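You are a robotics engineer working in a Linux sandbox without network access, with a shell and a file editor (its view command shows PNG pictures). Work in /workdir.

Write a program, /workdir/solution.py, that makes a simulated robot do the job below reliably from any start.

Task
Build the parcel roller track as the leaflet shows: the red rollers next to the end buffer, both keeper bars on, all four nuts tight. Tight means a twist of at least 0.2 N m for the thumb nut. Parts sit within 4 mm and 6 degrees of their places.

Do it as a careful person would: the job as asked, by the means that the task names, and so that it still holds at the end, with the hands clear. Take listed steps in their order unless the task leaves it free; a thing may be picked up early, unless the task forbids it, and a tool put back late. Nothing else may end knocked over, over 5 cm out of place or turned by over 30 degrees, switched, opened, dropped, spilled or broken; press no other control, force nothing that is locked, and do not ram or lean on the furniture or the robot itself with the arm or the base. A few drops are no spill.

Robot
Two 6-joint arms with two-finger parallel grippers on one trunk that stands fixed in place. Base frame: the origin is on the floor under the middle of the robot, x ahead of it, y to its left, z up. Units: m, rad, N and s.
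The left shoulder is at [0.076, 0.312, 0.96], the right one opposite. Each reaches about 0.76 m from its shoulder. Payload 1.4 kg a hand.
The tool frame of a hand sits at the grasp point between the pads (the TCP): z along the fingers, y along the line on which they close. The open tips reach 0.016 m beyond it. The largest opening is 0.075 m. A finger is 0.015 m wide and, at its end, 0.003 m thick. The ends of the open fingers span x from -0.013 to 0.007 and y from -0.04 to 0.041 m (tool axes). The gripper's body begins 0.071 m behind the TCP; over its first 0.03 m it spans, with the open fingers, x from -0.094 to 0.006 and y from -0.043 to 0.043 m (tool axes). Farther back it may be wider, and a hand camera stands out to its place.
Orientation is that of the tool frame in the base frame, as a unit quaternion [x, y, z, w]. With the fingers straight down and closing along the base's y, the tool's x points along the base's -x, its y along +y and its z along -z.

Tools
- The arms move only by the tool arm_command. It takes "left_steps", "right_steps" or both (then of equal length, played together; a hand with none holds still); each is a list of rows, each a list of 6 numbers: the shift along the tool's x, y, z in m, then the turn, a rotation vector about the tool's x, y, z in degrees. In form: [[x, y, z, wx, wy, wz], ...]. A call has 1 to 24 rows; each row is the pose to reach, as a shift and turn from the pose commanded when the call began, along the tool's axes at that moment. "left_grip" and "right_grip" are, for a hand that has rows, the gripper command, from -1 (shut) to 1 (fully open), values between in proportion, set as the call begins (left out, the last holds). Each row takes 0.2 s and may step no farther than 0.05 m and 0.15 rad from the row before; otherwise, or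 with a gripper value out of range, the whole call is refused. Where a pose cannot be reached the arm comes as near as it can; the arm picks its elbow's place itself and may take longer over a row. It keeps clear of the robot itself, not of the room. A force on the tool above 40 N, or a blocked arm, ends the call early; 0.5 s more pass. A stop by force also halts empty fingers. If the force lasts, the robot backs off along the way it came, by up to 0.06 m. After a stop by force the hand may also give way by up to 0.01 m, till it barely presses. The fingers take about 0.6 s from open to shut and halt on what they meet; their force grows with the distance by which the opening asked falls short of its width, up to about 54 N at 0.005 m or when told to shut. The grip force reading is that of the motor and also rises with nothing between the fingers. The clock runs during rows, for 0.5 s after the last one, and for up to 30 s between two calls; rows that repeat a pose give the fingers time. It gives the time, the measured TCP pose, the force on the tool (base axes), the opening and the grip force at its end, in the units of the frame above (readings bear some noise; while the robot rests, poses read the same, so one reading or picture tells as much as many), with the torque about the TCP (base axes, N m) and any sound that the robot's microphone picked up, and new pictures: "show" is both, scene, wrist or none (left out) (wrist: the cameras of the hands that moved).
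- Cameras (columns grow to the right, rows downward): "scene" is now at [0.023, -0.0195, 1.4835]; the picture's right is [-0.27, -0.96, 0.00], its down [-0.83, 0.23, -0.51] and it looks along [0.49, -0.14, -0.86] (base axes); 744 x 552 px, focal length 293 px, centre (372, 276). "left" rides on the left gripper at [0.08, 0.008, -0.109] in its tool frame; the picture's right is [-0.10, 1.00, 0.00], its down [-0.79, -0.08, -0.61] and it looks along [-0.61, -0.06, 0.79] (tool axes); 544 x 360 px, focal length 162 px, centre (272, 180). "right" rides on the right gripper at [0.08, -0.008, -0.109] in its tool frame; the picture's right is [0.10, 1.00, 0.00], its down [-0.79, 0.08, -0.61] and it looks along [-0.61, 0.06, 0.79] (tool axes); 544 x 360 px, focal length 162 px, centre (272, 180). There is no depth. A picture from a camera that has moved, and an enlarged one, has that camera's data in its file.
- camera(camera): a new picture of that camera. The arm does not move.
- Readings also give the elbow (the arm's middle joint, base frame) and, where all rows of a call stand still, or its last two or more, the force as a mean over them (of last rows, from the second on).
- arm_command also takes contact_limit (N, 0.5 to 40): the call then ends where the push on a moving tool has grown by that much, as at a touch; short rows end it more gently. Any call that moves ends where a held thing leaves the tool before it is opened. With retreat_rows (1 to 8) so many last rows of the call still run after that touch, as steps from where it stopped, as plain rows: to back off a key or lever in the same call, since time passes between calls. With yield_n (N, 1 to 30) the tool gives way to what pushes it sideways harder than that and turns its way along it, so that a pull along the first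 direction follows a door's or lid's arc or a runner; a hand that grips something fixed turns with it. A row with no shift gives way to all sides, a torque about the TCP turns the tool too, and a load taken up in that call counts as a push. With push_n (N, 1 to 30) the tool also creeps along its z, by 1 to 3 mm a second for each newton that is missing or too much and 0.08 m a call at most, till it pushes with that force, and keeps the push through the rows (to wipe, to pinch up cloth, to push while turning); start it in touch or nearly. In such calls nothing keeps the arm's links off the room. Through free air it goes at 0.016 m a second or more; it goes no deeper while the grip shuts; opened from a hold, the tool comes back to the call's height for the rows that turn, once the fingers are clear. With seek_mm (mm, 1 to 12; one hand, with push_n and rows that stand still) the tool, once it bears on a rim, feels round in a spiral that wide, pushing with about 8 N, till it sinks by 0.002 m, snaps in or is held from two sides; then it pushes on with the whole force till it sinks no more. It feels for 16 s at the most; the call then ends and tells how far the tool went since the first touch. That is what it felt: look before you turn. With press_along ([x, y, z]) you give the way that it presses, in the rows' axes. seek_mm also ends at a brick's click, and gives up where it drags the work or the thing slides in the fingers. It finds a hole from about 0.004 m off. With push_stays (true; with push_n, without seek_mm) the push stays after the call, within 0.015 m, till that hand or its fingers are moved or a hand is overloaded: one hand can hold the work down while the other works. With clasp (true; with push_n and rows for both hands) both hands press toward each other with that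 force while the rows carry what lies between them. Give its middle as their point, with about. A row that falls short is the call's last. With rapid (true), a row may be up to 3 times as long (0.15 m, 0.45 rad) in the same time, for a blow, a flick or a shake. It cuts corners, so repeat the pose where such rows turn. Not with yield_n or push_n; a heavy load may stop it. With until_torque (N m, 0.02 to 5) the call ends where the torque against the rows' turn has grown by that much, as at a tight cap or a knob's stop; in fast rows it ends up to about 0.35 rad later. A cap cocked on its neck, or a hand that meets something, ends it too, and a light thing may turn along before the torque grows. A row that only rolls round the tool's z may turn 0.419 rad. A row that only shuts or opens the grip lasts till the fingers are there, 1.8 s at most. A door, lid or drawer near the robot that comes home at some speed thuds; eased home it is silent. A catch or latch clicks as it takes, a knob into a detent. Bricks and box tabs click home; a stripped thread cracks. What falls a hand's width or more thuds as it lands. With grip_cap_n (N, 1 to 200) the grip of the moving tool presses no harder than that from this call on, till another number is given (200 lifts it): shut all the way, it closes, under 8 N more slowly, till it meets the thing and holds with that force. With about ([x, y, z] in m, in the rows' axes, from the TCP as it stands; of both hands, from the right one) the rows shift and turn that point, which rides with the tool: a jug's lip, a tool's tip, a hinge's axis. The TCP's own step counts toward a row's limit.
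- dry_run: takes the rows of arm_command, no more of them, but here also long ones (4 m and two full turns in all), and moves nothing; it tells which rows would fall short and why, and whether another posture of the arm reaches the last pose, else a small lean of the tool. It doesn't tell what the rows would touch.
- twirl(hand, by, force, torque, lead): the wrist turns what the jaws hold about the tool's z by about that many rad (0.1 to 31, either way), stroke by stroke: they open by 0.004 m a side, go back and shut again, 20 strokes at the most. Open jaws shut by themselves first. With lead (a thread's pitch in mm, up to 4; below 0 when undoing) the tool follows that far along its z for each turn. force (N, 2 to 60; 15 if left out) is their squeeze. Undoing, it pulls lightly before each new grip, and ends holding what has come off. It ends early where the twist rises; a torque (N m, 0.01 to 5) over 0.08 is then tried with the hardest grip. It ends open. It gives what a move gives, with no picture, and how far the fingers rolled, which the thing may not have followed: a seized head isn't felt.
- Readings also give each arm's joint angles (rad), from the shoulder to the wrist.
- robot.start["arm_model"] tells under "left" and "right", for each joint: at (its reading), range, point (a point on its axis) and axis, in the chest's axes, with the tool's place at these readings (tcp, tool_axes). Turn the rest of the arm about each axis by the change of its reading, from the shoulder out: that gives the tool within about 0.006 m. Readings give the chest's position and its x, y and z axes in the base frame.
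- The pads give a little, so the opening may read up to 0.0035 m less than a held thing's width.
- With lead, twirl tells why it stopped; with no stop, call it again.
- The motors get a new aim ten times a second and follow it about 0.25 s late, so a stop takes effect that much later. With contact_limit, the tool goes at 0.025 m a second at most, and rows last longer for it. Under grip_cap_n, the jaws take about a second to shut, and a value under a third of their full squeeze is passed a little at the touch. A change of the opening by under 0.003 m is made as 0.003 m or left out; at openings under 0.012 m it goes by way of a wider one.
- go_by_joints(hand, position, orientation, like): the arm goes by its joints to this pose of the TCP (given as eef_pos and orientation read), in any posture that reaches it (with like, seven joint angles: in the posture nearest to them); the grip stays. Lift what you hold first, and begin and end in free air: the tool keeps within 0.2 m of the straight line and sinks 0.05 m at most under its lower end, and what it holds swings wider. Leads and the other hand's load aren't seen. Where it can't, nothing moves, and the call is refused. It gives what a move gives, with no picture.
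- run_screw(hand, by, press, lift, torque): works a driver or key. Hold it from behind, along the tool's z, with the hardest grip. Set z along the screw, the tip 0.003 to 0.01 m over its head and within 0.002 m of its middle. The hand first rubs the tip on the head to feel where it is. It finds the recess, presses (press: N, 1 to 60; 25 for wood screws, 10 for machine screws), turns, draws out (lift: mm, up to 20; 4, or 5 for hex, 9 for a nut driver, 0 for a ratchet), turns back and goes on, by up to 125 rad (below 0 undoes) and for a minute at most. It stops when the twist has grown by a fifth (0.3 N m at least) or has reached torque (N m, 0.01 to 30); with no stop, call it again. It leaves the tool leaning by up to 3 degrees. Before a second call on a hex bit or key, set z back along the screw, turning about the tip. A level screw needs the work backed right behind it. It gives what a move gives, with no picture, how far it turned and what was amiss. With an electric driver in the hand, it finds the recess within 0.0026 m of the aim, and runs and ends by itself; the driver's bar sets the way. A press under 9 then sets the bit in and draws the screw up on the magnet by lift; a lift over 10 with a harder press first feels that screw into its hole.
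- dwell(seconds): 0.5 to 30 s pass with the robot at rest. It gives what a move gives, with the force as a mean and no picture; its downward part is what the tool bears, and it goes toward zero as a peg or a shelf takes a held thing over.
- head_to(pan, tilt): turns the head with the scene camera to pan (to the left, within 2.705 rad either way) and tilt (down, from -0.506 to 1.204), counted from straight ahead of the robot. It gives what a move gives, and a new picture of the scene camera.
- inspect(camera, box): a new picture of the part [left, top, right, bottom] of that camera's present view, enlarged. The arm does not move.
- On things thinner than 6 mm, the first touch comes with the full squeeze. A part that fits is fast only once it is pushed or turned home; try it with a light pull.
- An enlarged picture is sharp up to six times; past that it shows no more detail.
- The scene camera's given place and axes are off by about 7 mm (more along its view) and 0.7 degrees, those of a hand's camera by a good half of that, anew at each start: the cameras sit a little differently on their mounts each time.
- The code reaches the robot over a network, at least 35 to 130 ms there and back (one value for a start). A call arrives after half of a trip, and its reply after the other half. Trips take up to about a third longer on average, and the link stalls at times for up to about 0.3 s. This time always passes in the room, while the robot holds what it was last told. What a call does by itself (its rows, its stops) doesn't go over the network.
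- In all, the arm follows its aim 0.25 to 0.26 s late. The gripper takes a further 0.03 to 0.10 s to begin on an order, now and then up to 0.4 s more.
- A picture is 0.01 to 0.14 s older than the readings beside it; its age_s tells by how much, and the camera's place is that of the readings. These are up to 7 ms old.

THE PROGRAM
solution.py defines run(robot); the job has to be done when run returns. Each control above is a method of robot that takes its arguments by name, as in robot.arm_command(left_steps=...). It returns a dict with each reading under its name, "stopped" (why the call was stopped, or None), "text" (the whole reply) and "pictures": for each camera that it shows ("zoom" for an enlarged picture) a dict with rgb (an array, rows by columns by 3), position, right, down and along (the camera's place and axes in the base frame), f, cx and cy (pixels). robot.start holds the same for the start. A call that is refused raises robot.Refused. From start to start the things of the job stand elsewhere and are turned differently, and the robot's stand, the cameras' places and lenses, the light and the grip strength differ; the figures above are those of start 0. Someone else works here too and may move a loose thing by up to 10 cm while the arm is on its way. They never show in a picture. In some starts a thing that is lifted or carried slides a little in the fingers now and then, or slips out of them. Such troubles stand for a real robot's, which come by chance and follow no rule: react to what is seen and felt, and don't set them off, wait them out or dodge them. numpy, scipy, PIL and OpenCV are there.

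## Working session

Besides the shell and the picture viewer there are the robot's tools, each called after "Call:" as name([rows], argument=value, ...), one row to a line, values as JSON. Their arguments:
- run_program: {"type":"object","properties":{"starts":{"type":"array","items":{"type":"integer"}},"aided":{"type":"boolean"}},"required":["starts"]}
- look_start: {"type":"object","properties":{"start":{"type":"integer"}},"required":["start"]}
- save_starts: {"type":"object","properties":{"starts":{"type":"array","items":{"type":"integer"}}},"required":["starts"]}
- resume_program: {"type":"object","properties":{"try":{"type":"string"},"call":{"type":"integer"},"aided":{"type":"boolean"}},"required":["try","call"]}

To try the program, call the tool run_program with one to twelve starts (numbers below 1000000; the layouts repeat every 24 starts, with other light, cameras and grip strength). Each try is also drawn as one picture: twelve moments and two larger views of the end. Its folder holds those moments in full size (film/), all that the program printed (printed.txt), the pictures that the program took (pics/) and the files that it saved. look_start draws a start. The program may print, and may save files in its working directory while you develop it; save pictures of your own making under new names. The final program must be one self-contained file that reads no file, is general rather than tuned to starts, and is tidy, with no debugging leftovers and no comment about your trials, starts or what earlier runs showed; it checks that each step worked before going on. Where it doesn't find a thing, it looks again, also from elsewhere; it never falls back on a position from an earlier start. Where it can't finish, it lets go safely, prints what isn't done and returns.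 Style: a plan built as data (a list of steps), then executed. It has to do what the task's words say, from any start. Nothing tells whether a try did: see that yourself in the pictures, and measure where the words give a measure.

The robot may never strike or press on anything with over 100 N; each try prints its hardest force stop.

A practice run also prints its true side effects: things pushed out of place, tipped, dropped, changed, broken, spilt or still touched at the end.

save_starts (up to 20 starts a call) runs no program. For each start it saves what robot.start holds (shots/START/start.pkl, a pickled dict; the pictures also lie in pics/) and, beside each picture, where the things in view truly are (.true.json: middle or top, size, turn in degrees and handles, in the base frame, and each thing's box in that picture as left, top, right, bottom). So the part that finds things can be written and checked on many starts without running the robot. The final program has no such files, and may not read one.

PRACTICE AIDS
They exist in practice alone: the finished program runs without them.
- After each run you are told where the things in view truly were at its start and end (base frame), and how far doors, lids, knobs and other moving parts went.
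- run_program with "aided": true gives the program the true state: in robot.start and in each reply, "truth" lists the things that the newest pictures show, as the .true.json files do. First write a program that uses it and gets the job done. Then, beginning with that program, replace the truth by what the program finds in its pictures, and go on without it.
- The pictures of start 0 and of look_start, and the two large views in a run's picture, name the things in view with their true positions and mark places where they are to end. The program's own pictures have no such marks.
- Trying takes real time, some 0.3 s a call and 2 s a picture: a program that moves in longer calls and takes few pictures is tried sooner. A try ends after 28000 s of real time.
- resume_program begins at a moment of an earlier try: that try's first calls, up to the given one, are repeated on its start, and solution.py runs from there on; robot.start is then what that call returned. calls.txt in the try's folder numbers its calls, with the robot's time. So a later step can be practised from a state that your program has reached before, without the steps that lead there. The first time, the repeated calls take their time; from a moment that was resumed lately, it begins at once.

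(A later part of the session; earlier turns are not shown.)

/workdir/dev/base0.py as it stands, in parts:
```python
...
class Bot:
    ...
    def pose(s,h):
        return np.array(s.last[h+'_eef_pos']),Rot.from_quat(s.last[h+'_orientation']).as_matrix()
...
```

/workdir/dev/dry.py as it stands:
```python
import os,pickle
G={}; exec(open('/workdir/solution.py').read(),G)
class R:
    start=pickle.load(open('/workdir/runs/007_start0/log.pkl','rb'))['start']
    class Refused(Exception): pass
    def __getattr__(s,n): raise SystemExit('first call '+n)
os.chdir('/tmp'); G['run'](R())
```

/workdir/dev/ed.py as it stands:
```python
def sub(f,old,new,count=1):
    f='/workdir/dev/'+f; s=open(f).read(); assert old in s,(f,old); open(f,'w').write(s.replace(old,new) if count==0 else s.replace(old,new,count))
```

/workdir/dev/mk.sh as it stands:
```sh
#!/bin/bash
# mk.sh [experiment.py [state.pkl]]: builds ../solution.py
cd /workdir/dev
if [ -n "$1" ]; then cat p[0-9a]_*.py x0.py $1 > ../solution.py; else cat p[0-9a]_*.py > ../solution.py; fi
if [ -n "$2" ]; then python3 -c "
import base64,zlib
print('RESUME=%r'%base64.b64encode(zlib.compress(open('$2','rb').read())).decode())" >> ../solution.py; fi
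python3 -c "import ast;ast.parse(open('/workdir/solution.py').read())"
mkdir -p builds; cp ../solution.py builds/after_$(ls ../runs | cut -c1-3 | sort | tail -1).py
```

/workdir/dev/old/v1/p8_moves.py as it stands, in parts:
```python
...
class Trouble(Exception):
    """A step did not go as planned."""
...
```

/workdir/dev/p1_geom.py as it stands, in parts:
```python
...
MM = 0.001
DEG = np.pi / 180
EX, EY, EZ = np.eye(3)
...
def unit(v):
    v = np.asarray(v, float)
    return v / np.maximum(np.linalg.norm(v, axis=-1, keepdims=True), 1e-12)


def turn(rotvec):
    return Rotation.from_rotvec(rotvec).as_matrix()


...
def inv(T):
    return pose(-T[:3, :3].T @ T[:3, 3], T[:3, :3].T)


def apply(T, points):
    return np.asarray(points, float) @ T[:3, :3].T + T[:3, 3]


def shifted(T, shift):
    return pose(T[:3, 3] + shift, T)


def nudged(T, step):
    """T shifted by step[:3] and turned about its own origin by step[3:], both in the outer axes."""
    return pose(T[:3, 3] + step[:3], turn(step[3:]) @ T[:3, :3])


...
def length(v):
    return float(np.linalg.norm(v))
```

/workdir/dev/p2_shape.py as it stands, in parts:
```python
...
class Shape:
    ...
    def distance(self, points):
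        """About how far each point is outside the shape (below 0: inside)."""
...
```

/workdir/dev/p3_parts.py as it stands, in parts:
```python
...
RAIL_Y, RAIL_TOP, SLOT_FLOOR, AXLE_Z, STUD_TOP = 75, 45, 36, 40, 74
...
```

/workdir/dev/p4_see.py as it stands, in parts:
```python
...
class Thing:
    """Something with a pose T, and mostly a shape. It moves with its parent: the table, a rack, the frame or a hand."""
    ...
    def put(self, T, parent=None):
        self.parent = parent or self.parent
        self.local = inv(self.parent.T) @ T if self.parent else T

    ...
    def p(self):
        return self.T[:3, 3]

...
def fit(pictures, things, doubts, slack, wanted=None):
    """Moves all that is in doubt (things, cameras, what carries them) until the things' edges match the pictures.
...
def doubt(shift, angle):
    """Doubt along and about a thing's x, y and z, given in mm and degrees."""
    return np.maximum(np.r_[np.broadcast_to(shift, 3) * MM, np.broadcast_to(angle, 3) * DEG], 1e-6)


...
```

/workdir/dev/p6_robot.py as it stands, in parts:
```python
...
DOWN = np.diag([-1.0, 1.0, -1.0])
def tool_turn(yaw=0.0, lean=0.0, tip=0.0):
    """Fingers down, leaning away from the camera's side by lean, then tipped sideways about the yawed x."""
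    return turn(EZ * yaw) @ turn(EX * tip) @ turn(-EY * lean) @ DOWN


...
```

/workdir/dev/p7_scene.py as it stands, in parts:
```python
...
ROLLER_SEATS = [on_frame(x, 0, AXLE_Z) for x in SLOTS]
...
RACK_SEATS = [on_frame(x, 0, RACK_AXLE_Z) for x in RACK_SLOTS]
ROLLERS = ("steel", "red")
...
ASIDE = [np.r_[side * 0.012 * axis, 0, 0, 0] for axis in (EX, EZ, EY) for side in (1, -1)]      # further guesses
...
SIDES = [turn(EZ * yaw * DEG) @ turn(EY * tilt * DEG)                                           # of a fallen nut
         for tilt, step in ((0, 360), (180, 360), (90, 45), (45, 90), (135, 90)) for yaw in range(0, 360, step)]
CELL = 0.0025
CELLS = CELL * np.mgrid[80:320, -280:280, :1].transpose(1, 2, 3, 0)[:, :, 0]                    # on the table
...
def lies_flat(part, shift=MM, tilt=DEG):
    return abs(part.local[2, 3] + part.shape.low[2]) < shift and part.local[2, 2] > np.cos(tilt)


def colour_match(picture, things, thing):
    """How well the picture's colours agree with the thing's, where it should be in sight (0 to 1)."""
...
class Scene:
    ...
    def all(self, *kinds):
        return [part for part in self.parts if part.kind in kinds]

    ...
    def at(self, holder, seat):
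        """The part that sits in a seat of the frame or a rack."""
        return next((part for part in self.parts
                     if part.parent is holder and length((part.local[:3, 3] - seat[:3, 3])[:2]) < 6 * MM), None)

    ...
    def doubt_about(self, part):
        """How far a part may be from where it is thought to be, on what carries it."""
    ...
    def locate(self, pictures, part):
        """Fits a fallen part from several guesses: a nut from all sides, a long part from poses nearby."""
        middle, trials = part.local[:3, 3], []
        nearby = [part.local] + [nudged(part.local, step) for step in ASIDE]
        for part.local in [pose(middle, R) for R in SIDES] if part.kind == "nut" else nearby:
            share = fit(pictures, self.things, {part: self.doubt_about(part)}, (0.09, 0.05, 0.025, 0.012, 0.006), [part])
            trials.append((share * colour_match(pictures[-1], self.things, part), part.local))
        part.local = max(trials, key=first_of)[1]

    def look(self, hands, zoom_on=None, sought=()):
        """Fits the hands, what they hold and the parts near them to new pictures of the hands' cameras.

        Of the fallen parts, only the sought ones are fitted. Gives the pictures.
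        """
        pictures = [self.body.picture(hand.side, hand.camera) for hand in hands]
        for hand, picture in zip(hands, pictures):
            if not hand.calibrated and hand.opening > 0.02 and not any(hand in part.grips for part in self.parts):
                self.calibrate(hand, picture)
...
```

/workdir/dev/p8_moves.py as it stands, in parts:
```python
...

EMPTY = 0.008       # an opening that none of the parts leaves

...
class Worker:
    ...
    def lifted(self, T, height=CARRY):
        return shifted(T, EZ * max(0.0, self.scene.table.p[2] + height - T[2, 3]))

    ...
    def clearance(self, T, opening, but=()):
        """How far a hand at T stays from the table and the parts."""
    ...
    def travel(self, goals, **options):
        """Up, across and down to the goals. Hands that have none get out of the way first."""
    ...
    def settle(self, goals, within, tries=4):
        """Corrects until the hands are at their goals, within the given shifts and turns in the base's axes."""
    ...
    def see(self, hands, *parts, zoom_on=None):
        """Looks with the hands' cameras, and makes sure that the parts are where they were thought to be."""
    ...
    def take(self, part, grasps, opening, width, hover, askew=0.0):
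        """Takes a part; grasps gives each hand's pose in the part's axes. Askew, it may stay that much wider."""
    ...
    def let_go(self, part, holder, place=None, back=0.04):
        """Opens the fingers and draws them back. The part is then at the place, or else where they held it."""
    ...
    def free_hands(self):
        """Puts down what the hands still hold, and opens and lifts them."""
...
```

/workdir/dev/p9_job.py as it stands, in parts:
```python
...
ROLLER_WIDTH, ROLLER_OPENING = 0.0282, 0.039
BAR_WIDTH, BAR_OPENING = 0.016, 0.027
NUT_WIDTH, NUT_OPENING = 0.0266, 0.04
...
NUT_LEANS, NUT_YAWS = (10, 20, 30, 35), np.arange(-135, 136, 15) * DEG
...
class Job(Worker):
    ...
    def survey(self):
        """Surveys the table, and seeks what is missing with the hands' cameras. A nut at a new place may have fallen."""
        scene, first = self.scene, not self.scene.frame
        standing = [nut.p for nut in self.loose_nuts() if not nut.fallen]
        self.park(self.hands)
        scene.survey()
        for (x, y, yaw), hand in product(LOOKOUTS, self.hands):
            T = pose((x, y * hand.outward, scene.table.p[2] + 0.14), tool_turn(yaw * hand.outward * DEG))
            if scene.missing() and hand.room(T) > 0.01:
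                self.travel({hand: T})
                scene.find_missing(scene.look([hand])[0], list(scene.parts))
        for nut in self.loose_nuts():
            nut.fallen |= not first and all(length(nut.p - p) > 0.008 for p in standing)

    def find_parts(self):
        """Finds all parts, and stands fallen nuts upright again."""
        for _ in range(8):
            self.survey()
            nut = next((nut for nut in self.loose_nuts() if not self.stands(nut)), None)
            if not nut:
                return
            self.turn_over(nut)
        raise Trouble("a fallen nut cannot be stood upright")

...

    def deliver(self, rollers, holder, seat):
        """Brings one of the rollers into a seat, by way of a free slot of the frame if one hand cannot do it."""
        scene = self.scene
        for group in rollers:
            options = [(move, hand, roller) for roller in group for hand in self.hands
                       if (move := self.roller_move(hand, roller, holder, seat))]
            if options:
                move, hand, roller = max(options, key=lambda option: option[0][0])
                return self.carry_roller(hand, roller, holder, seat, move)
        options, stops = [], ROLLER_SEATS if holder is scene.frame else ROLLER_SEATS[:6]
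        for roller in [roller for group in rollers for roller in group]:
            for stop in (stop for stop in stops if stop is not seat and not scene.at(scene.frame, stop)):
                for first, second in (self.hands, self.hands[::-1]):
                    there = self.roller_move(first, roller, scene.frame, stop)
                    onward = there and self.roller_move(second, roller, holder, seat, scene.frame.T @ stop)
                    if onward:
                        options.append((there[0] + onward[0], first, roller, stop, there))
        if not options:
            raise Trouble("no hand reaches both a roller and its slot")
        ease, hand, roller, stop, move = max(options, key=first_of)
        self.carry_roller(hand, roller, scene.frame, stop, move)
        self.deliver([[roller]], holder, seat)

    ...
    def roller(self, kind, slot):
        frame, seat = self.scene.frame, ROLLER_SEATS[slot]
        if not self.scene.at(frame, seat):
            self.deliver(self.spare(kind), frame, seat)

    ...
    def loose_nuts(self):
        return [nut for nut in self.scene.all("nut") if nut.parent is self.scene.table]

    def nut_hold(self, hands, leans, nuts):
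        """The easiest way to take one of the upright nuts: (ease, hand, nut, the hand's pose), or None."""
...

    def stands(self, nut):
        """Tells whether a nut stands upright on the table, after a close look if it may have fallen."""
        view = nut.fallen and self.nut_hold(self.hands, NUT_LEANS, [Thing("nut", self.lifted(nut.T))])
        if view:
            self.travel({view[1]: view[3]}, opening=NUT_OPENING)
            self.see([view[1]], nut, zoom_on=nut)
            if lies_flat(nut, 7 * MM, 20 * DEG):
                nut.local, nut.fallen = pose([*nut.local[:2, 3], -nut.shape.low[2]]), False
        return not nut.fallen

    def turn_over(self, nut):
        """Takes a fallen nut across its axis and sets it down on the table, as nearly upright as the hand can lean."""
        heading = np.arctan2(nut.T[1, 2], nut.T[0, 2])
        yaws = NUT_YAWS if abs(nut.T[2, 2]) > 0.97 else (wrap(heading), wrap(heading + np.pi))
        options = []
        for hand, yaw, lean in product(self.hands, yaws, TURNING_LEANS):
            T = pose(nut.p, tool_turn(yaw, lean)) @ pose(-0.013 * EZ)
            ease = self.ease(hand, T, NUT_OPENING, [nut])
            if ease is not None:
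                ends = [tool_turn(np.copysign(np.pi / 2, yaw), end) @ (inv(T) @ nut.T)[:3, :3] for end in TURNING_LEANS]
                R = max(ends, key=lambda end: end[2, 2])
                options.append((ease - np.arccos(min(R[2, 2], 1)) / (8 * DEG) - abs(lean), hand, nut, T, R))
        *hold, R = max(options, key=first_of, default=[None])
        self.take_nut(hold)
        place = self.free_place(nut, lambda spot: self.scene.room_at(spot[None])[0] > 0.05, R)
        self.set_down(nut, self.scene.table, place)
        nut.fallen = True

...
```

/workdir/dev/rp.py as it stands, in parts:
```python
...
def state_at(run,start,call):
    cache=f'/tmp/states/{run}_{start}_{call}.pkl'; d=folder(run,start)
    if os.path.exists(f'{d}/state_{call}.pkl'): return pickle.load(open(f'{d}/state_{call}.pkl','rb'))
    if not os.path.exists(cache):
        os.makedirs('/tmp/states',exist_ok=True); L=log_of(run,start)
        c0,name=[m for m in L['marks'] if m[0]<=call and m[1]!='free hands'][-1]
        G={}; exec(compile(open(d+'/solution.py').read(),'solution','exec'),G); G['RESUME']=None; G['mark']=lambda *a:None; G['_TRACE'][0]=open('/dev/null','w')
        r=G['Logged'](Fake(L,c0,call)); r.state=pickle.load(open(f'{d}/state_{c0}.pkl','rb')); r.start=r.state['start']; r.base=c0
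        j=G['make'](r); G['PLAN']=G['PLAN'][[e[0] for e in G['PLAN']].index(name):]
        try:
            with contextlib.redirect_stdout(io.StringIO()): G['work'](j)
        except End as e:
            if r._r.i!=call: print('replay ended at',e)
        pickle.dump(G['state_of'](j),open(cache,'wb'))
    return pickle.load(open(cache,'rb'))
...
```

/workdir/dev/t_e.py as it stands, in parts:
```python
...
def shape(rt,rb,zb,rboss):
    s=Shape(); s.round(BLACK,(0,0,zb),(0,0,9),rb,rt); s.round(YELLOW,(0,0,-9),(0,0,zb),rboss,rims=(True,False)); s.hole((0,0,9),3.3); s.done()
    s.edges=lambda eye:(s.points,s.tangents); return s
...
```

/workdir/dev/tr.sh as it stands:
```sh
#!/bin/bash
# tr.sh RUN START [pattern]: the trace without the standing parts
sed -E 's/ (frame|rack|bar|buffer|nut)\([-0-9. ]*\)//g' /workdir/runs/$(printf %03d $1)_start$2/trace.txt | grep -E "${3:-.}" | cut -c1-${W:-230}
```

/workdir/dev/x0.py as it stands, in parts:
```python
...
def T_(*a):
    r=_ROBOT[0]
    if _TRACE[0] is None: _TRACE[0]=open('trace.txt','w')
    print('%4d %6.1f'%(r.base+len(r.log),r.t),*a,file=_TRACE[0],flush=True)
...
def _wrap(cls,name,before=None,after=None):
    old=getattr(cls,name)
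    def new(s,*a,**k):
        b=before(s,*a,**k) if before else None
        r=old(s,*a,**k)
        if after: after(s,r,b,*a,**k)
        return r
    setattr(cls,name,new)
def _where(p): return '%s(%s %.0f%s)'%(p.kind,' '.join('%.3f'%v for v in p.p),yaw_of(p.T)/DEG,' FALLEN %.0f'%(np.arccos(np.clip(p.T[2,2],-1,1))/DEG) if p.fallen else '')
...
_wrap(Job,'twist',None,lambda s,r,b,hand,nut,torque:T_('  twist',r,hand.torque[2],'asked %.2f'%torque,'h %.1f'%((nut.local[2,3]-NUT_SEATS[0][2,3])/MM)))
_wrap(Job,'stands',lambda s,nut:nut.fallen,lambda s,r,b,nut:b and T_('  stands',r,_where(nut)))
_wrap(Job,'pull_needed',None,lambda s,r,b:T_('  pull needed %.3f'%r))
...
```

View /tmp/m.png

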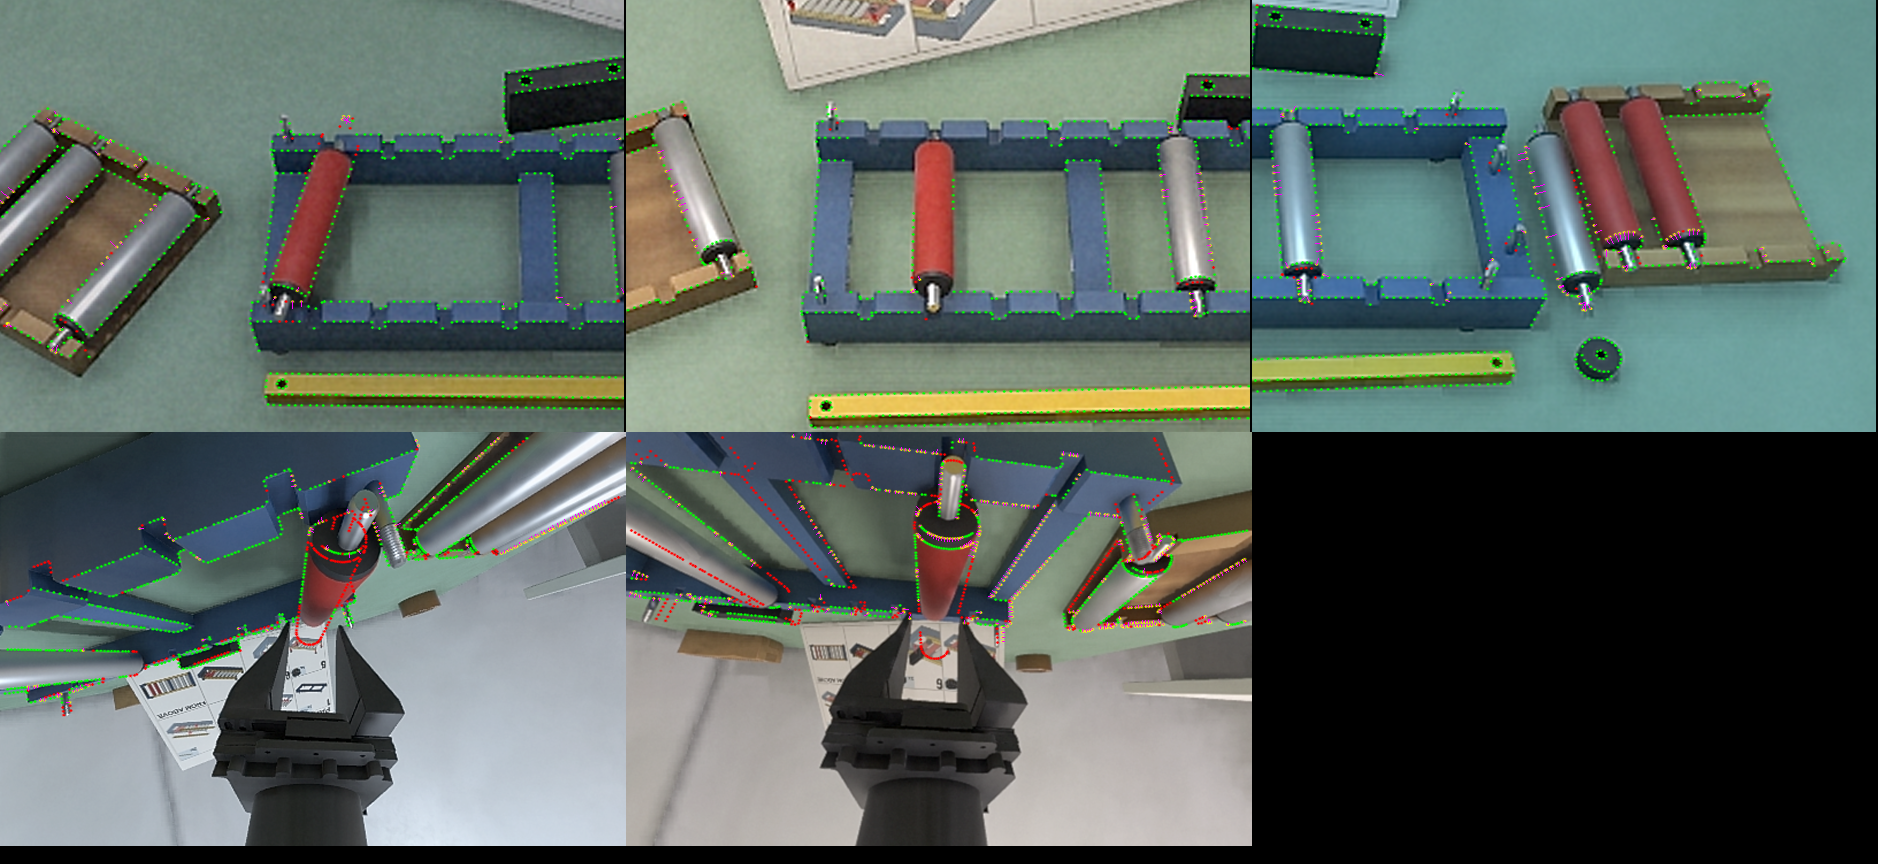

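```bash
cd /workdir/dev; export OMP_NUM_THREADS=1 OPENBLAS_NUM_THREADS=1
cat > e_tmp.py <<'EOF'
from ed import sub
sub('p7_scene.py','''        """Fits a fallen part from several guesses: a nut from all sides, a long part from poses nearby."""
        middle, trials = part.local[:3, 3], []
        nearby = [part.local] + [nudged(part.local, step) for step in ASIDE]
        for part.local in [pose(middle, R) for R in SIDES] if part.kind == "nut" else nearby:''','''        """Fits a fallen part from several guesses: a nut from all sides, a long part with its ends nearer and farther."""
        middle, sight, trials = part.local[:3, 3], unit(part.p - self.eye.p), []
        tilt = np.cross(part.T[:3, part.shape.high.argmax()], sight) / part.shape.high.max()
        nearby = [nudged(part.local, np.r_[sight * (a + b), tilt * (a - b)] / 2) for a, b in product((0, -0.02, 0.02), repeat=2)]
        for part.local in [pose(middle, R) for R in SIDES] if part.kind == "nut" else nearby:''')
sub('p7_scene.py','''    def look(self, hands, zoom_on=None, sought=()):''','''    def sort_in(self, part):
        """Counts a part that has been located as no longer fallen if it stands upright or lies in a slot."""
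        if part.kind == "nut" and lies_flat(part, 7 * MM, 20 * DEG):
            part.local, part.fallen = pose([*part.local[:2, 3], -part.shape.low[2]]), False
        for holder in self.all("frame", "rack") if part.kind in ROLLERS else ():
            for seat in RACK_SEATS if holder.kind == "rack" else ROLLER_SEATS:
                ends = apply(inv(holder.T @ seat) @ part.T, np.outer((-1, 1), EY * RAIL_Y * MM))
                if np.all(np.abs(ends) < np.array([4, RAIL_Y + 8, 4.5]) * MM):
                    part.parent, part.local, part.seat, part.fallen = holder, seat, seat, False

    def look(self, hands, zoom_on=None, sought=()):''')
sub('p8_moves.py','EMPTY = 0.008 ','EMPTY = 0.004 ')
sub('p9_job.py','''        """Surveys the table, and seeks what is missing with the hands' cameras. A nut at a new place may have fallen."""
        scene, first = self.scene, not self.scene.frame
        standing = [nut.p for nut in self.loose_nuts() if not nut.fallen]
''','''        """Surveys the table, and seeks what is missing with the hands' cameras. What is at a new place may have fallen."""
        scene = self.scene
        known = [(part.kind, part.p) for part in scene.parts if not part.fallen]
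''')
sub('p9_job.py','''        for nut in self.loose_nuts():
            nut.fallen |= not first and all(length(nut.p - p) > 0.008 for p in standing)
''','''        for part in self.loose_nuts() + scene.all(*ROLLERS):
            if known and all(kind != part.kind or length(part.p - p) > 0.008 for kind, p in known):
                part.put(part.T, scene.table)
                part.seat, part.fallen = None, True

    def examine(self, part):
        """Has a close look at how a part lies."""
        view = self.nut_hold(self.hands, NUT_LEANS, [Thing(part.kind, self.lifted(part.T))])
        if view:
            _, hand, _, T = view
            self.travel({hand: T}, opening=NUT_OPENING)
            self.see([hand], part, zoom_on=part if part.kind == "nut" else None)
            self.scene.sort_in(part)
''')
sub('p9_job.py','''            nut = next((nut for nut in self.loose_nuts() if not self.stands(nut)), None)
''','''            for part in self.scene.all("nut", *ROLLERS):
                if part.fallen:
                    self.examine(part)
            nut = next((nut for nut in self.loose_nuts() if nut.fallen), None)
''')
s=open('p9_job.py').read(); a=s.index('    def stands(self, nut):'); b=s.index('    def turn_over(self, nut):'); open('p9_job.py','w').write(s[:a]+s[b:])
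sub('p9_job.py','''        if not options:
            raise Trouble("no hand reaches both a roller and its slot")
''','''        if not options:
            if roller.seat is None:
                self.drag_clear(roller)
            raise Trouble("no hand reaches both a roller and its slot")
''')
sub('p9_job.py','''    def deliver(self, rollers, holder, seat):''','''    def drag_clear(self, roller):
        """Drags a fallen roller by its axle to where there is more room round it, and rather towards the arm."""
        holds, way = [], unit(roller.T[:3, 1] * (1, 1, 0))
        for hand, end, flip, lean in product(self.hands, (-1, 1), (-1, 1), (0, 15, 30)):
            camera_side = flip * end * way
            tips = apply(roller.T, EY * end * 0.078) - 0.006 * EZ
            T = pose(tips, tool_turn(np.arctan2(*-camera_side[1::-1]), flip * lean * DEG)) @ pose(-0.016 * EZ)
            ease = self.ease(hand, T, AXLE_OPENING)
            if ease is not None:
                holds.append((ease - lean / 30, hand, T))
        if holds:
            _, hand, T = max(holds, key=first_of)
            spine = apply(roller.T, np.outer(np.linspace(-0.055, 0.055, 9), EY))
            others = [part for part in self.scene.parts if part is not roller]

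            def merit(shift):
                room = min(part.shape.distance(apply(inv(part.T), spine + shift)).min() for part in others)
                return min(room, 0.028) - 0.05 * length(roller.p + shift - hand.chain.base)

            shift = max((turn(EZ * k * np.pi / 4) @ EX * far for k in range(8) for far in (0.008, 0.016, 0.024)), key=merit)
            self.take(roller, {hand: inv(roller.T) @ T}, AXLE_OPENING, AXLE_WIDTH, 0.035)
            self.settle({hand: shifted(hand.T, shift)}, doubt(2, 2))
            self.let_go(roller, self.scene.table)
            roller.fallen = True

    def deliver(self, rollers, holder, seat):''')
sub('p9_job.py','''BAR_WIDTH, BAR_OPENING''','''AXLE_WIDTH, AXLE_OPENING = 0.008, 0.017
BAR_WIDTH, BAR_OPENING''')
sub('x0.py','''_wrap(Job,'stands',lambda s,nut:nut.fallen,lambda s,r,b,nut:b and T_('  stands',r,_where(nut)))''','''_wrap(Job,'examine',None,lambda s,r,b,part:T_('  examined',_where(part),part.parent.kind))''')
sub('rp.py','''G['RESUME']=None; G['mark']''','''G['RESUME']=None; G['DROPS']={}; G['mark']''')
sub('rp.py','''        c0,name=[m for m in L['marks'] if m[0]<=call and m[1]!='free hands'][-1]
''','''        c0,name=[m for m in L['marks'] if m[0]<=call and m[1]!='free hands'][-1]
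        c1,n1=[m for m in L['marks'] if m[0]<=call][-1]; recover=n1=='free hands'; c0=c1
''')
sub('rp.py','''G['PLAN']=G['PLAN'][[e[0] for e in G['PLAN']].index(name):]
        try:''','''G['PLAN']=[('recover',lambda j:(j.free_hands(),j.find_parts()))]*recover+G['PLAN'][[e[0] for e in G['PLAN']].index(G['FIRST'] if name=='recover' else name):]
        try:''')
EOF
python3 e_tmp.py
cat > t_x.py <<'EOF'
from rp import *
from rp import _where
j=at(32,50,52); h=j.hands[1]; j.scene.look([h],None,j.scene.all('red')); print([_where(p) for p in j.scene.all('red')])
j=at(32,53,55); h=j.hands[1]; p=[p for p in j.scene.all('red') if p.parent.kind=='frame'][0]; p.put(p.T,j.scene.table); p.seat=None; p.fallen=True; j.scene.look([h],None,[p]); j.scene.sort_in(p); print(_where(p))
j=at(32,54,85); p=[p for p in j.scene.all('steel') if p.parent.kind=='table'][0]
j.take=lambda part,g,*a:[print(h.side,(part.T@G)[:3,3],Rotation.from_matrix((part.T@G)[:3,:3]@DOWN).as_euler('ZXY')/DEG,j.clearance(part.T@G,0.017)) for h,G in g.items()]
j.settle=lambda g,*a:[print(T[:3,3]-h.p) for h,T in g.items()]; j.let_go=lambda *a:0
j.drag_clear(p)
EOF
python3 t_x.py | cut -c1-250
```

```text
  53    0.0   look r[ -0.1  -1.5  -2.2  -0.3  -0.1   0.1] frame 337/442 rack 60/67 bar 0/0 bar 0/0 red 54/154[  0.2  -1.7   5.4   3.8  16.5   1.8]
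['red(0.495 -0.398 0.764 119)', 'red(0.551 0.121 0.787 -104 FALLEN 3)']Traceback (most recent call last):
  File "/workdir/dev/t_x.py", line 4, in <module>
    j=at(32,53,55); h=j.hands[1]; p=[p for p in j.scene.all('red') if p.parent.kind=='frame'][0]; p.put(p.T,j.scene.table); p.seat=None; p.fallen=True; j.scene.look([h],None,[p]); j.scene.sort_in(p); print(_where(p))
                                    ~~~~~~~~~~~~~~~~~~~~~~~~~~~~~~~~~~~~~~~~~~~~~~~~~~~~~~~~~^^^
IndexError: list index out of range
```

```bash
cd /workdir/dev; export OMP_NUM_THREADS=1 OPENBLAS_NUM_THREADS=1; rm /tmp/states/32_*
cat > t_y.py <<'EOF'
from rp import *
from rp import _where
j=at(32,50,52); h=j.hands[1]; p=j.scene.all('red')[1]; T0=p.local; pics=j.scene.look([h],None)
sight=unit(p.p-j.scene.eye.p); tilt=np.cross(p.T[:3,1],sight)/0.0817; print(p.T[:3,1])
for a,b in product((0,-0.02,0.02,-0.04,0.04),repeat=2):
    p.local=nudged(T0,np.r_[sight*(a+b),tilt*(a-b)]/2); sh=fit(pics,j.scene.things,{p:j.scene.doubt_about(p)},(0.09,0.05,0.025,0.012,0.006),[p])
    if sh>0.3: print(a,b,'%.2f %.2f'%(sh,colour_match(pics[0],j.scene.things,p)),apply(p.T,[(0,-0.075,0),(0,0.075,0)]).ravel())
EOF
python3 t_y.py | cut -c1-200; python3 t_x.py | cut -c1-250
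```

```text
  53    0.0   look r[ -0.2  -1.5  -2.2  -0.3  -0.1   0.1] frame 335/464 rack 60/67 bar 0/0 bar 0/0
[ 0.9354 -0.2652  0.2339]
0 -0.04 0.75 0.84 [0.4611 0.1373 0.798  0.6077 0.106  0.7924]
-0.02 -0.04 0.46 0.73 [0.4621 0.1375 0.7968 0.6064 0.0988 0.8103]
0.02 -0.02 0.32 0.87 [0.4777 0.1387 0.791  0.6236 0.105  0.7818]
0.02 -0.04 0.60 0.89 [0.4651 0.1379 0.7973 0.6114 0.1083 0.7825]
0.02 0.04 0.34 0.44 [0.5016 0.1526 0.7337 0.6351 0.1053 0.7832]
-0.04 -0.04 0.34 0.62 [0.4563 0.1374 0.799  0.5973 0.095  0.8277]
0.04 -0.02 0.33 0.89 [0.4846 0.1386 0.7878 0.6303 0.11   0.7665]
0.04 -0.04 0.40 0.92 [0.4722 0.1378 0.7945 0.6177 0.1131 0.7677]
  53    0.0   look r[ -0.1  -1.5  -2.2  -0.3  -0.1   0.1] frame 337/442 rack 60/67 bar 0/0 bar 0/0 red 54/154[  0.2  -1.7   5.4   3.8  16.5   1.8]
['red(0.495 -0.398 0.764 119)', 'red(0.551 0.121 0.787 -104 FALLEN 3)']
  56    0.0   look r[ -0.1   0.7   0.0  -0.0  -0.1   0.1] frame 472/522 red 143/178[ -5.7   0.1   8.6   0.0   6.5   0.6] rack 73/124 bar 0/0 bar 0/0
red(0.526 0.024 0.789 -89 FALLEN 7)
right [ 0.4731 -0.3218  0.7617] [  1.1159   0.     -30.    ] 0.004587979300015199
[-0.0113  0.0113  0.    ]
```

```bash
cd /workdir/dev; export OMP_NUM_THREADS=1 OPENBLAS_NUM_THREADS=1
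cat > e_tmp.py <<'EOF'
from ed import sub
sub('p7_scene.py','''for a, b in product((0, -0.02, 0.02), repeat=2)]''','''for a, b in DEPTHS]''')
sub('p7_scene.py','''            trials.append((share * colour_match(pictures[-1], self.things, part), part.local))
''','''            trials.append((share * colour_match(pictures[-1], self.things, part), part.local))
            if trials[-1][0] > 0.75 and part.kind != "nut":
                break
''')
sub('p7_scene.py','''CELL = 0.0025''','''DEPTHS = list(product((0, -0.02, 0.02, -0.04, 0.04), repeat=2))                                 # of a long part's ends
CELL = 0.0025''')
EOF
python3 e_tmp.py; python3 t_x.py | cut -c1-250 | head -2
cat > e17.py <<'EOF'
FIRST=LAST='steel roller into slot 5'; RECOVER=True
EOF
./mk.sh e17.py ../runs/032_start54/state_85.pkl; python3 dry.py
```

```text
  53    0.0   look r[ -0.2  -1.5  -2.2  -0.3  -0.1   0.1] frame 334/420 rack 60/67 bar 0/0 bar 0/0 red 119/150[-16.1  -0.9  13.0   3.4  16.0   4.0]
['red(0.495 -0.398 0.764 119)', 'red(0.534 0.122 0.795 -102 FALLEN 3)']first call inspect
```

Call:
resume_program(try="032_start54", call=85)

```text
start 54: the program ran to its end; ended at 166 s after 33 calls; force stops 0; side effects: none; picture: runs/033_start54/film.png
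truly, at the start (base frame, m): steel roller middle [0.6, 0.372, 0.765], turned -109.0 degrees; steel roller middle [0.585, 0.33, 0.765], turned -109.0 degrees; steel roller middle [0.556, 0.245, 0.765], turned -109.0 degrees; steel roller middle [0.572, -0.344, 0.765], turned -88.0 degrees; steel roller middle [0.575, -0.433, 0.765], turned -88.0 degrees; steel roller middle [0.577, -0.478, 0.765], turned -88.0 degrees; brake roller middle [0.571, 0.287, 0.765], turned -109.0 degrees; brake roller middle [0.573, -0.389, 0.765], turned -88.0 degrees; keeper bar middle [0.356, -0.062, 0.748], turned -95.0 degrees; keeper bar middle [0.412, -0.058, 0.748], turned -88.0 degrees; end buffer middle [0.703, -0.146, 0.765], turned -6.0 degrees; thumb nut middle [0.442, 0.208, 0.749], turned -86.0 degrees; thumb nut middle [0.37, 0.277, 0.749], turned -139.0 degrees; thumb nut middle [0.424, -0.315, 0.749], turned 51.0 degrees; thumb nut middle [0.339, -0.298, 0.749], turned -133.0 degrees; roller rest middle [0.574, -0.41, 0.754], turned -88.0 degrees
truly, at the end (base frame, m): steel roller middle [0.6, 0.372, 0.765], turned -109.0 degrees; steel roller middle [0.585, 0.33, 0.765], turned -109.0 degrees; steel roller middle [0.555, 0.245, 0.765], turned -109.0 degrees; steel roller middle [0.535, -0.115, 0.78], turned -90.0 degrees; steel roller middle [0.535, -0.071, 0.78], turned 90.0 degrees; steel roller middle [0.535, -0.025, 0.78], turned -90.0 degrees; brake roller middle [0.57, -0.342, 0.765], turned -87.0 degrees; brake roller middle [0.573, -0.389, 0.765], turned -87.0 degrees; keeper bar middle [0.356, -0.062, 0.748], turned -95.0 degrees; keeper bar middle [0.412, -0.058, 0.748], turned -88.0 degrees; end buffer middle [0.703, -0.146, 0.765], turned -6.0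 degrees; thumb nut middle [0.442, 0.208, 0.749], turned -86.0 degrees; thumb nut middle [0.37, 0.277, 0.749], turned -139.0 degrees; thumb nut middle [0.424, -0.315, 0.749], turned 51.0 degrees; thumb nut middle [0.339, -0.298, 0.749], turned -133.0 degrees; track frame middle [0.535, -0.062, 0.777], turned -90.0 degrees
steel roller into slot 5: no hand reaches both a roller and its slot
The track is built.
```

```bash
cd /workdir/dev; ./tr.sh 33 54
```

```text
  85    0.0 MARK recover
  85    0.0 MARK free hands
  86    0.0 survey missing [] steel(0.559 -0.320 0.754 91) | load ste ste
  86    0.0 MARK steel roller into slot 5
  86    0.0 take steel(0.559 -0.320 0.754 91) right tilt 30
  88  123.7   look r[  0.2   0.4   2.1  -0.2   0.3   0.1] frame 192/272 rack 109/146 bar 206/208 bar 0/0
  90  126.7   taken [  0.0  -0.1  -0.6   0.1  -0.0   0.4] 0.0070
  92  128.5   let go steel 
  94  130.9 TROUBLE no hand reaches both a roller and its slot
  94  130.9 MARK free hands
  98  135.5 survey missing [] steel(0.554 -0.311 0.754 -91) | load ste ste
 100  143.1   look r[  0.1  -0.5   0.2   0.3  -0.7  -0.1] frame 356/566 rack 179/208 bar 0/0 bar 0/0
 100  143.1   examined steel(0.551 -0.306 0.754 -89 FALLEN 2) table
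 100  143.1 take steel(0.551 -0.306 0.754 -89 FALLEN 2) right tilt 24
 102  146.1   look r[  0.3   1.2  -0.9  -0.2   0.1   0.1] frame 297/426 rack 206/246 bar 0/0 bar 0/0 steel 121/166[  0.7   0.6  -1.4   0.0   0.8   0.0]
 107  153.1   taken [  0.1  -0.2   0.3  -0.5   0.1  -0.1] 0.0270
 110  157.5   look r[ -1.0   0.0   0.1   0.1  -0.1  -0.0] frame 379/520 steel 82/119 steel 120/129 bar 0/0 bar 0/0 steel 135/157[  0.2   0.3   0.5  -0.0   0.6  -0.1]
 115  162.4   let go steel [  0.2   0.0  -1.2   0.4  -0.3  -0.0] F [-8.  -3.7 -1.1]
 118  165.6   look r[  0.2  -0.5   0.0   0.1   0.0  -0.1] frame 418/533 bar 0/0 bar 0/0 steel 120/143
```

```bash
cd /workdir/dev
cat > e18.py <<'EOF'
SEED=1; DROPS={'roller':(3,12),'bar':(1,3),'nut':(1,3)}; LAST='thumb nut 3 on and tight'
EOF
./mk.sh "x1.py e18.py"; python3 dry.py
```

```text
first call arm_command
```

Call:
run_program(starts=[79,80,81,82,83,75])

```text
start 79: the program ran to its end; ended at 1151 s after 715 calls; force stops 0; side effects: none; picture: runs/034_start79/film.png
truly, at the start (base frame, m): steel roller middle [0.608, 0.296, 0.765], turned -123.0 degrees; steel roller middle [0.583, 0.259, 0.765], turned -123.0 degrees; steel roller middle [0.534, 0.183, 0.765], turned -123.0 degrees; steel roller middle [0.581, -0.426, 0.765], turned -111.0 degrees; steel roller middle [0.549, -0.511, 0.765], turned -111.0 degrees; steel roller middle [0.533, -0.553, 0.765], turned -111.0 degrees; brake roller middle [0.559, 0.221, 0.765], turned -123.0 degrees; brake roller middle [0.565, -0.469, 0.765], turned -111.0 degrees; keeper bar middle [0.354, -0.064, 0.748], turned -91.0 degrees; keeper bar middle [0.405, -0.089, 0.748], turned -91.0 degrees; end buffer middle [0.714, -0.31, 0.765], turned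 175.0 degrees; thumb nut middle [0.413, 0.148, 0.749], turned -28.0 degrees; thumb nut middle [0.4, 0.208, 0.749], turned 19.0 degrees; thumb nut middle [0.413, -0.336, 0.749], turned -46.0 degrees; thumb nut middle [0.356, -0.404, 0.749], turned 15.0 degrees; roller rest middle [0.571, 0.239, 0.754], turned -123.0 degrees
truly, at the end (base frame, m): steel roller middle [0.486, 0.06, 0.78], turned -89.0 degrees; steel roller middle [0.487, 0.015, 0.78], turned -89.0 degrees; steel roller middle [0.487, -0.03, 0.78], turned -89.0 degrees; steel roller middle [0.488, -0.164, 0.78], turned -89.0 degrees; steel roller middle [0.487, -0.074, 0.78], turned -90.0 degrees; steel roller middle [0.488, -0.12, 0.78], turned -89.0 degrees; brake roller middle [0.489, -0.254, 0.78], turned -89.0 degrees; brake roller middle [0.488, -0.21, 0.78], turned -89.0 degrees; keeper bar middle [0.562, -0.097, 0.793], turned -90.0 degrees; keeper bar middle [0.411, -0.098, 0.793], turned -89.0 degrees; end buffer middle [0.714, -0.31, 0.765], turned 175.0 degrees; thumb nut middle [0.56, 0.09, 0.81], turned -3.0 degrees; thumb nut middle [0.41, 0.089, 0.81], turned 55.0 degrees; thumb nut middle [0.433, -0.384, 0.749], turned -178.0 degrees; thumb nut middle [0.413, -0.285, 0.81], turned 87.0 degrees; roller rest middle [0.566, 0.239, 0.754], turned -123.0 degrees
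steel roller into slot 6: a move was stopped: let go for practice
red rollers to the buffer's end: a move was stopped: let go for practice
red rollers to the buffer's end: a move was stopped: let go for practice
clear the table before the frame: a move was stopped: let go for practice
clear the table before the frame: the nut is not where it was (0 of 57 edge points)
thumb nut 1 on and tight: the nut is not where it was (18 of 59 edge points)
thumb nut 3 on and tight: a move was cut short at the end of the arm's reach
  while putting the nut down: a move was cut short at the end of the arm's reach
thumb nut 3 on and tight: a move was cut short at the end of the arm's reach
The track is built.

start 80: the program ran to its end; ended at 1187 s after 723 calls; force stops 0; side effects: none; picture: runs/034_start80/film.png
truly, at the start (base frame, m): steel roller middle [0.519, 0.231, 0.765], turned -81.0 degrees; steel roller middle [0.526, 0.187, 0.765], turned -81.0 degrees; steel roller middle [0.54, 0.098, 0.765], turned -81.0 degrees; steel roller middle [0.557, -0.435, 0.765], turned -95.0 degrees; steel roller middle [0.549, -0.524, 0.765], turned -95.0 degrees; steel roller middle [0.545, -0.569, 0.765], turned -95.0 degrees; brake roller middle [0.533, 0.142, 0.765], turned -81.0 degrees; brake roller middle [0.553, -0.48, 0.765], turned -95.0 degrees; keeper bar middle [0.346, -0.087, 0.748], turned -90.0 degrees; keeper bar middle [0.39, -0.172, 0.748], turned -93.0 degrees; end buffer middle [0.659, -0.325, 0.765], turned 14.0 degrees; thumb nut middle [0.401, 0.102, 0.749], turned 115.0 degrees; thumb nut middle [0.362, 0.19, 0.749], turned -5.0 degrees; thumb nut middle [0.371, -0.417, 0.749], turned 22.0 degrees; thumb nut middle [0.376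, -0.519, 0.749], turned 37.0 degrees; roller rest middle [0.53, 0.164, 0.754], turned -81.0 degrees
truly, at the end (base frame, m): steel roller middle [0.458, 0.01, 0.78], turned -89.0 degrees; steel roller middle [0.459, -0.035, 0.78], turned -89.0 degrees; steel roller middle [0.46, -0.079, 0.78], turned -89.0 degrees; steel roller middle [0.461, -0.215, 0.78], turned -89.0 degrees; steel roller middle [0.46, -0.125, 0.78], turned -89.0 degrees; steel roller middle [0.461, -0.17, 0.78], turned -89.0 degrees; brake roller middle [0.463, -0.304, 0.78], turned -89.0 degrees; brake roller middle [0.463, -0.26, 0.78], turned -89.0 degrees; keeper bar middle [0.535, -0.146, 0.793], turned -89.0 degrees; keeper bar middle [0.384, -0.148, 0.793], turned -89.0 degrees; end buffer middle [0.659, -0.325, 0.765], turned 14.0 degrees; thumb nut middle [0.532, 0.041, 0.81], turned 122.0 degrees; thumb nut middle [0.382, 0.038, 0.81], turned -32.0 degrees; thumb nut middle [0.387, -0.336, 0.81], turned 87.0 degrees; thumb nut middle [0.376, -0.519, 0.749], turned 37.0 degrees; roller rest middle [0.525, 0.165, 0.754], turned -81.0 degrees
red roller into slot 7: a move was stopped: let go for practice
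red roller into slot 7: no hand reaches both a roller and its slot
red roller into slot 7: a move was stopped: let go for practice
far keeper bar: a move was stopped: let go for practice
thumb nut 1 on and tight: a move was stopped: let go for practice
The track is built.

start 81: the program ran to its end; ended at 1195 s after 721 calls; force stops 0; side effects: none; picture: runs/034_start81/film.png
truly, at the start (base frame, m): steel roller middle [0.559, 0.232, 0.765], turned -64.0 degrees; steel roller middle [0.579, 0.191, 0.765], turned -64.0 degrees; steel roller middle [0.618, 0.11, 0.765], turned -64.0 degrees; steel roller middle [0.557, -0.475, 0.765], turned -82.0 degrees; steel roller middle [0.571, -0.564, 0.765], turned -82.0 degrees; steel roller middle [0.577, -0.608, 0.765], turned -82.0 degrees; brake roller middle [0.598, 0.151, 0.765], turned -64.0 degrees; brake roller middle [0.564, -0.519, 0.765], turned -82.0 degrees; keeper bar middle [0.351, -0.214, 0.748], turned -87.0 degrees; keeper bar middle [0.407, -0.196, 0.748], turned -92.0 degrees; end buffer middle [0.683, -0.304, 0.765], turned 177.0 degrees; thumb nut middle [0.443, 0.057, 0.749], turned 124.0 degrees; thumb nut middle [0.353, 0.118, 0.749], turned 38.0 degrees; thumb nut middle [0.413, -0.436, 0.749], turned -163.0 degrees; thumb nut middle [0.421, -0.553, 0.749], turned -8.0 degrees; roller rest middle [0.567, -0.541, 0.754], turned -82.0 degrees
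truly, at the end (base frame, m): steel roller middle [0.439, -0.087, 0.78], turned 90.0 degrees; steel roller middle [0.439, -0.132, 0.78], turned -90.0 degrees; steel roller middle [0.439, -0.042, 0.78], turned -91.0 degrees; steel roller middle [0.438, -0.267, 0.78], turned -90.0 degrees; steel roller middle [0.438, -0.177, 0.78], turned -90.0 degrees; steel roller middle [0.438, -0.222, 0.78], turned -90.0 degrees; brake roller middle [0.437, -0.311, 0.78], turned -91.0 degrees; brake roller middle [0.437, -0.357, 0.78], turned -90.0 degrees; keeper bar middle [0.512, -0.2, 0.793], turned -91.0 degrees; keeper bar middle [0.361, -0.198, 0.793], turned -90.0 degrees; end buffer middle [0.683, -0.304, 0.765], turned 177.0 degrees; thumb nut middle [0.513, -0.013, 0.81], turned 130.0 degrees; thumb nut middle [0.363, -0.012, 0.81], turned 62.0 degrees; thumb nut middle [0.36, -0.386, 0.81], turned -143.0 degrees; thumb nut middle [0.421, -0.553, 0.749], turned -8.0 degrees; roller rest middle [0.583, 0.173, 0.754], turned -64.0 degrees
red rollers to the buffer's end: a move was stopped: let go for practice
steel roller into slot 2: a move was stopped: let go for practice
steel roller into slot 2: a move was stopped: let go for practice
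clear the table before the frame: a move was stopped: let go for practice
thumb nut 1 on and tight: a move was stopped: let go for practice
The track is built.

start 82: the program ran to its end; ended at 1134 s after 648 calls; force stops 0; side effects: none; picture: runs/034_start82/film.png
truly, at the start (base frame, m): steel roller middle [0.542, 0.386, 0.765], turned -94.0 degrees; steel roller middle [0.538, 0.342, 0.765], turned -94.0 degrees; steel roller middle [0.532, 0.252, 0.765], turned -94.0 degrees; steel roller middle [0.624, -0.323, 0.765], turned -104.0 degrees; steel roller middle [0.602, -0.41, 0.765], turned -104.0 degrees; steel roller middle [0.591, -0.454, 0.765], turned -104.0 degrees; brake roller middle [0.535, 0.297, 0.765], turned -94.0 degrees; brake roller middle [0.613, -0.367, 0.765], turned -104.0 degrees; keeper bar middle [0.357, 0.029, 0.748], turned -91.0 degrees; keeper bar middle [0.416, -0.013, 0.748], turned -88.0 degrees; end buffer middle [0.692, -0.178, 0.765], turned -146.0 degrees; thumb nut middle [0.343, 0.269, 0.749], turned -44.0 degrees; thumb nut middle [0.415, 0.307, 0.749], turned 15.0 degrees; thumb nut middle [0.369, -0.265, 0.749], turned -112.0 degrees; thumb nut middle [0.433, -0.259, 0.749], turned 9.0 degrees; roller rest middle [0.608, -0.388, 0.754], turned -104.0 degrees
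truly, at the end (base frame, m): steel roller middle [0.482, 0.069, 0.78], turned -90.0 degrees; steel roller middle [0.481, 0.114, 0.78], turned -90.0 degrees; steel roller middle [0.481, 0.159, 0.78], turned -90.0 degrees; steel roller middle [0.483, -0.066, 0.78], turned -90.0 degrees; steel roller middle [0.482, 0.024, 0.78], turned -89.0 degrees; steel roller middle [0.481, -0.021, 0.78], turned -89.0 degrees; brake roller middle [0.481, -0.111, 0.78], turned -90.0 degrees; brake roller middle [0.483, -0.155, 0.78], turned -90.0 degrees; keeper bar middle [0.556, 0.002, 0.793], turned -90.0 degrees; keeper bar middle [0.405, 0.001, 0.793], turned -90.0 degrees; end buffer middle [0.692, -0.178, 0.765], turned -146.0 degrees; thumb nut middle [0.405, 0.188, 0.81], turned 9.0 degrees; thumb nut middle [0.555, 0.189, 0.81], turned 36.0 degrees; thumb nut middle [0.407, -0.186, 0.81], turned -33.0 degrees; thumb nut middle [0.433, -0.259, 0.749], turned 9.0 degrees; roller rest middle [0.53, 0.318, 0.754], turned -95.0 degrees
steel roller into slot 6: a move was stopped: let go for practice
steel roller into slot 1: a move was stopped: let go for practice
red roller into slot 7: a move was stopped: let go for practice
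clear the table before the frame: a move was stopped: let go for practice
thumb nut 3 on and tight: the nut is not where it was (18 of 50 edge points)
thumb nut 3 on and tight: a move was stopped: let go for practice
The track is built.

start 83: the program ran to its end; ended at 1246 s after 764 calls; force stops 0; side effects: none; picture: runs/034_start83/film.png
truly, at the start (base frame, m): steel roller middle [0.626, 0.383, 0.765], turned -119.0 degrees; steel roller middle [0.605, 0.344, 0.765], turned -119.0 degrees; steel roller middle [0.561, 0.265, 0.765], turned -119.0 degrees; steel roller middle [0.562, -0.368, 0.765], turned -105.0 degrees; steel roller middle [0.539, -0.455, 0.765], turned -105.0 degrees; steel roller middle [0.527, -0.498, 0.765], turned -105.0 degrees; brake roller middle [0.583, 0.304, 0.765], turned -119.0 degrees; brake roller middle [0.55, -0.411, 0.765], turned -105.0 degrees; keeper bar middle [0.393, -0.043, 0.748], turned -90.0 degrees; keeper bar middle [0.462, -0.044, 0.748], turned -87.0 degrees; end buffer middle [0.745, -0.22, 0.765], turned -162.0 degrees; thumb nut middle [0.439, 0.237, 0.749], turned -13.0 degrees; thumb nut middle [0.388, 0.259, 0.749], turned 73.0 degrees; thumb nut middle [0.423, -0.281, 0.749], turned -46.0 degrees; thumb nut middle [0.36, -0.29, 0.749], turned -167.0 degrees; pen tray middle [0.07, 0.736, 0.854], turned -44.0 degrees
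truly, at the end (base frame, m): steel roller middle [0.491, 0.11, 0.78], turned -89.0 degrees; steel roller middle [0.492, 0.065, 0.78], turned -89.0 degrees; steel roller middle [0.492, 0.02, 0.78], turned -89.0 degrees; steel roller middle [0.493, -0.114, 0.78], turned -89.0 degrees; steel roller middle [0.492, -0.025, 0.78], turned -90.0 degrees; steel roller middle [0.493, -0.07, 0.78], turned -89.0 degrees; brake roller middle [0.494, -0.16, 0.78], turned 91.0 degrees; brake roller middle [0.495, -0.205, 0.78], turned 91.0 degrees; keeper bar middle [0.566, -0.047, 0.793], turned -89.0 degrees; keeper bar middle [0.416, -0.048, 0.793], turned -89.0 degrees; end buffer middle [0.745, -0.22, 0.765], turned -162.0 degrees; thumb nut middle [0.565, 0.14, 0.81], turned 19.0 degrees; thumb nut middle [0.415, 0.139, 0.81], turned 114.0 degrees; thumb nut middle [0.419, -0.235, 0.81], turned -103.0 degrees; thumb nut middle [0.386, -0.252, 0.749], turned -170.0 degrees; roller rest middle [0.588, 0.323, 0.754], turned -119.0 degrees
red rollers to the buffer's end: a move was stopped: let go for practice
steel roller into slot 2: a move was stopped: let go for practice
red roller into slot 8: a move was stopped: let go for practice
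near keeper bar: a move was stopped: let go for practice
thumb nut 2 on and tight: the nut is not where it was (2 of 64 edge points)
thumb nut 2 on and tight: a move was stopped: let go for practice
The track is built.

start 75: the program ran to its end; ended at 1122 s after 627 calls; force stops 0; side effects: track nut on the floor; picture: runs/034_start75/film.png
truly, at the start (base frame, m): steel roller middle [0.555, 0.28, 0.765], turned -86.0 degrees; steel roller middle [0.558, 0.235, 0.765], turned -86.0 degrees; steel roller middle [0.564, 0.145, 0.765], turned -86.0 degrees; steel roller middle [0.541, -0.417, 0.765], turned -84.0 degrees; steel roller middle [0.551, -0.506, 0.765], turned -84.0 degrees; steel roller middle [0.556, -0.551, 0.765], turned -84.0 degrees; brake roller middle [0.561, 0.19, 0.765], turned -86.0 degrees; brake roller middle [0.546, -0.461, 0.765], turned -84.0 degrees; keeper bar middle [0.355, -0.109, 0.748], turned -92.0 degrees; keeper bar middle [0.411, -0.085, 0.748], turned -87.0 degrees; end buffer middle [0.684, -0.266, 0.765], turned -42.0 degrees; thumb nut middle [0.353, 0.148, 0.749], turned -34.0 degrees; thumb nut middle [0.411, 0.238, 0.749], turned -30.0 degrees; thumb nut middle [0.383, -0.358, 0.749], turned -167.0 degrees; thumb nut middle [0.338, -0.452, 0.749], turned -140.0 degrees; roller rest middle [0.559, 0.212, 0.754], turned -86.0 degrees
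truly, at the end (base frame, m): 
red rollers to the buffer's end: a move was stopped: let go for practice
red rollers to the buffer's end: a move was stopped: let go for practice
red roller into slot 7: a move was stopped: let go for practice
far keeper bar: a move was stopped: let go for practice
thumb nut 2 on and tight: a move was stopped: let go for practice
thumb nut 3 on and tight: the nut is not where it was (11 of 54 edge points)
thumb nut 3 on and tight: the nut is not where it was (37 of 247 edge points)
thumb nut 3 on and tight: the nut is not where it was (30 of 143 edge points)
thumb nut 3 on and tight: the nut is not where it was (36 of 245 edge points)
thumb nut 3 on and tight: the nut is not where it was (28 of 135 edge points)
thumb nut 3 on and tight: the nut is not where it was (38 of 247 edge points)
Not done: thumb nut 3 on and tight
```

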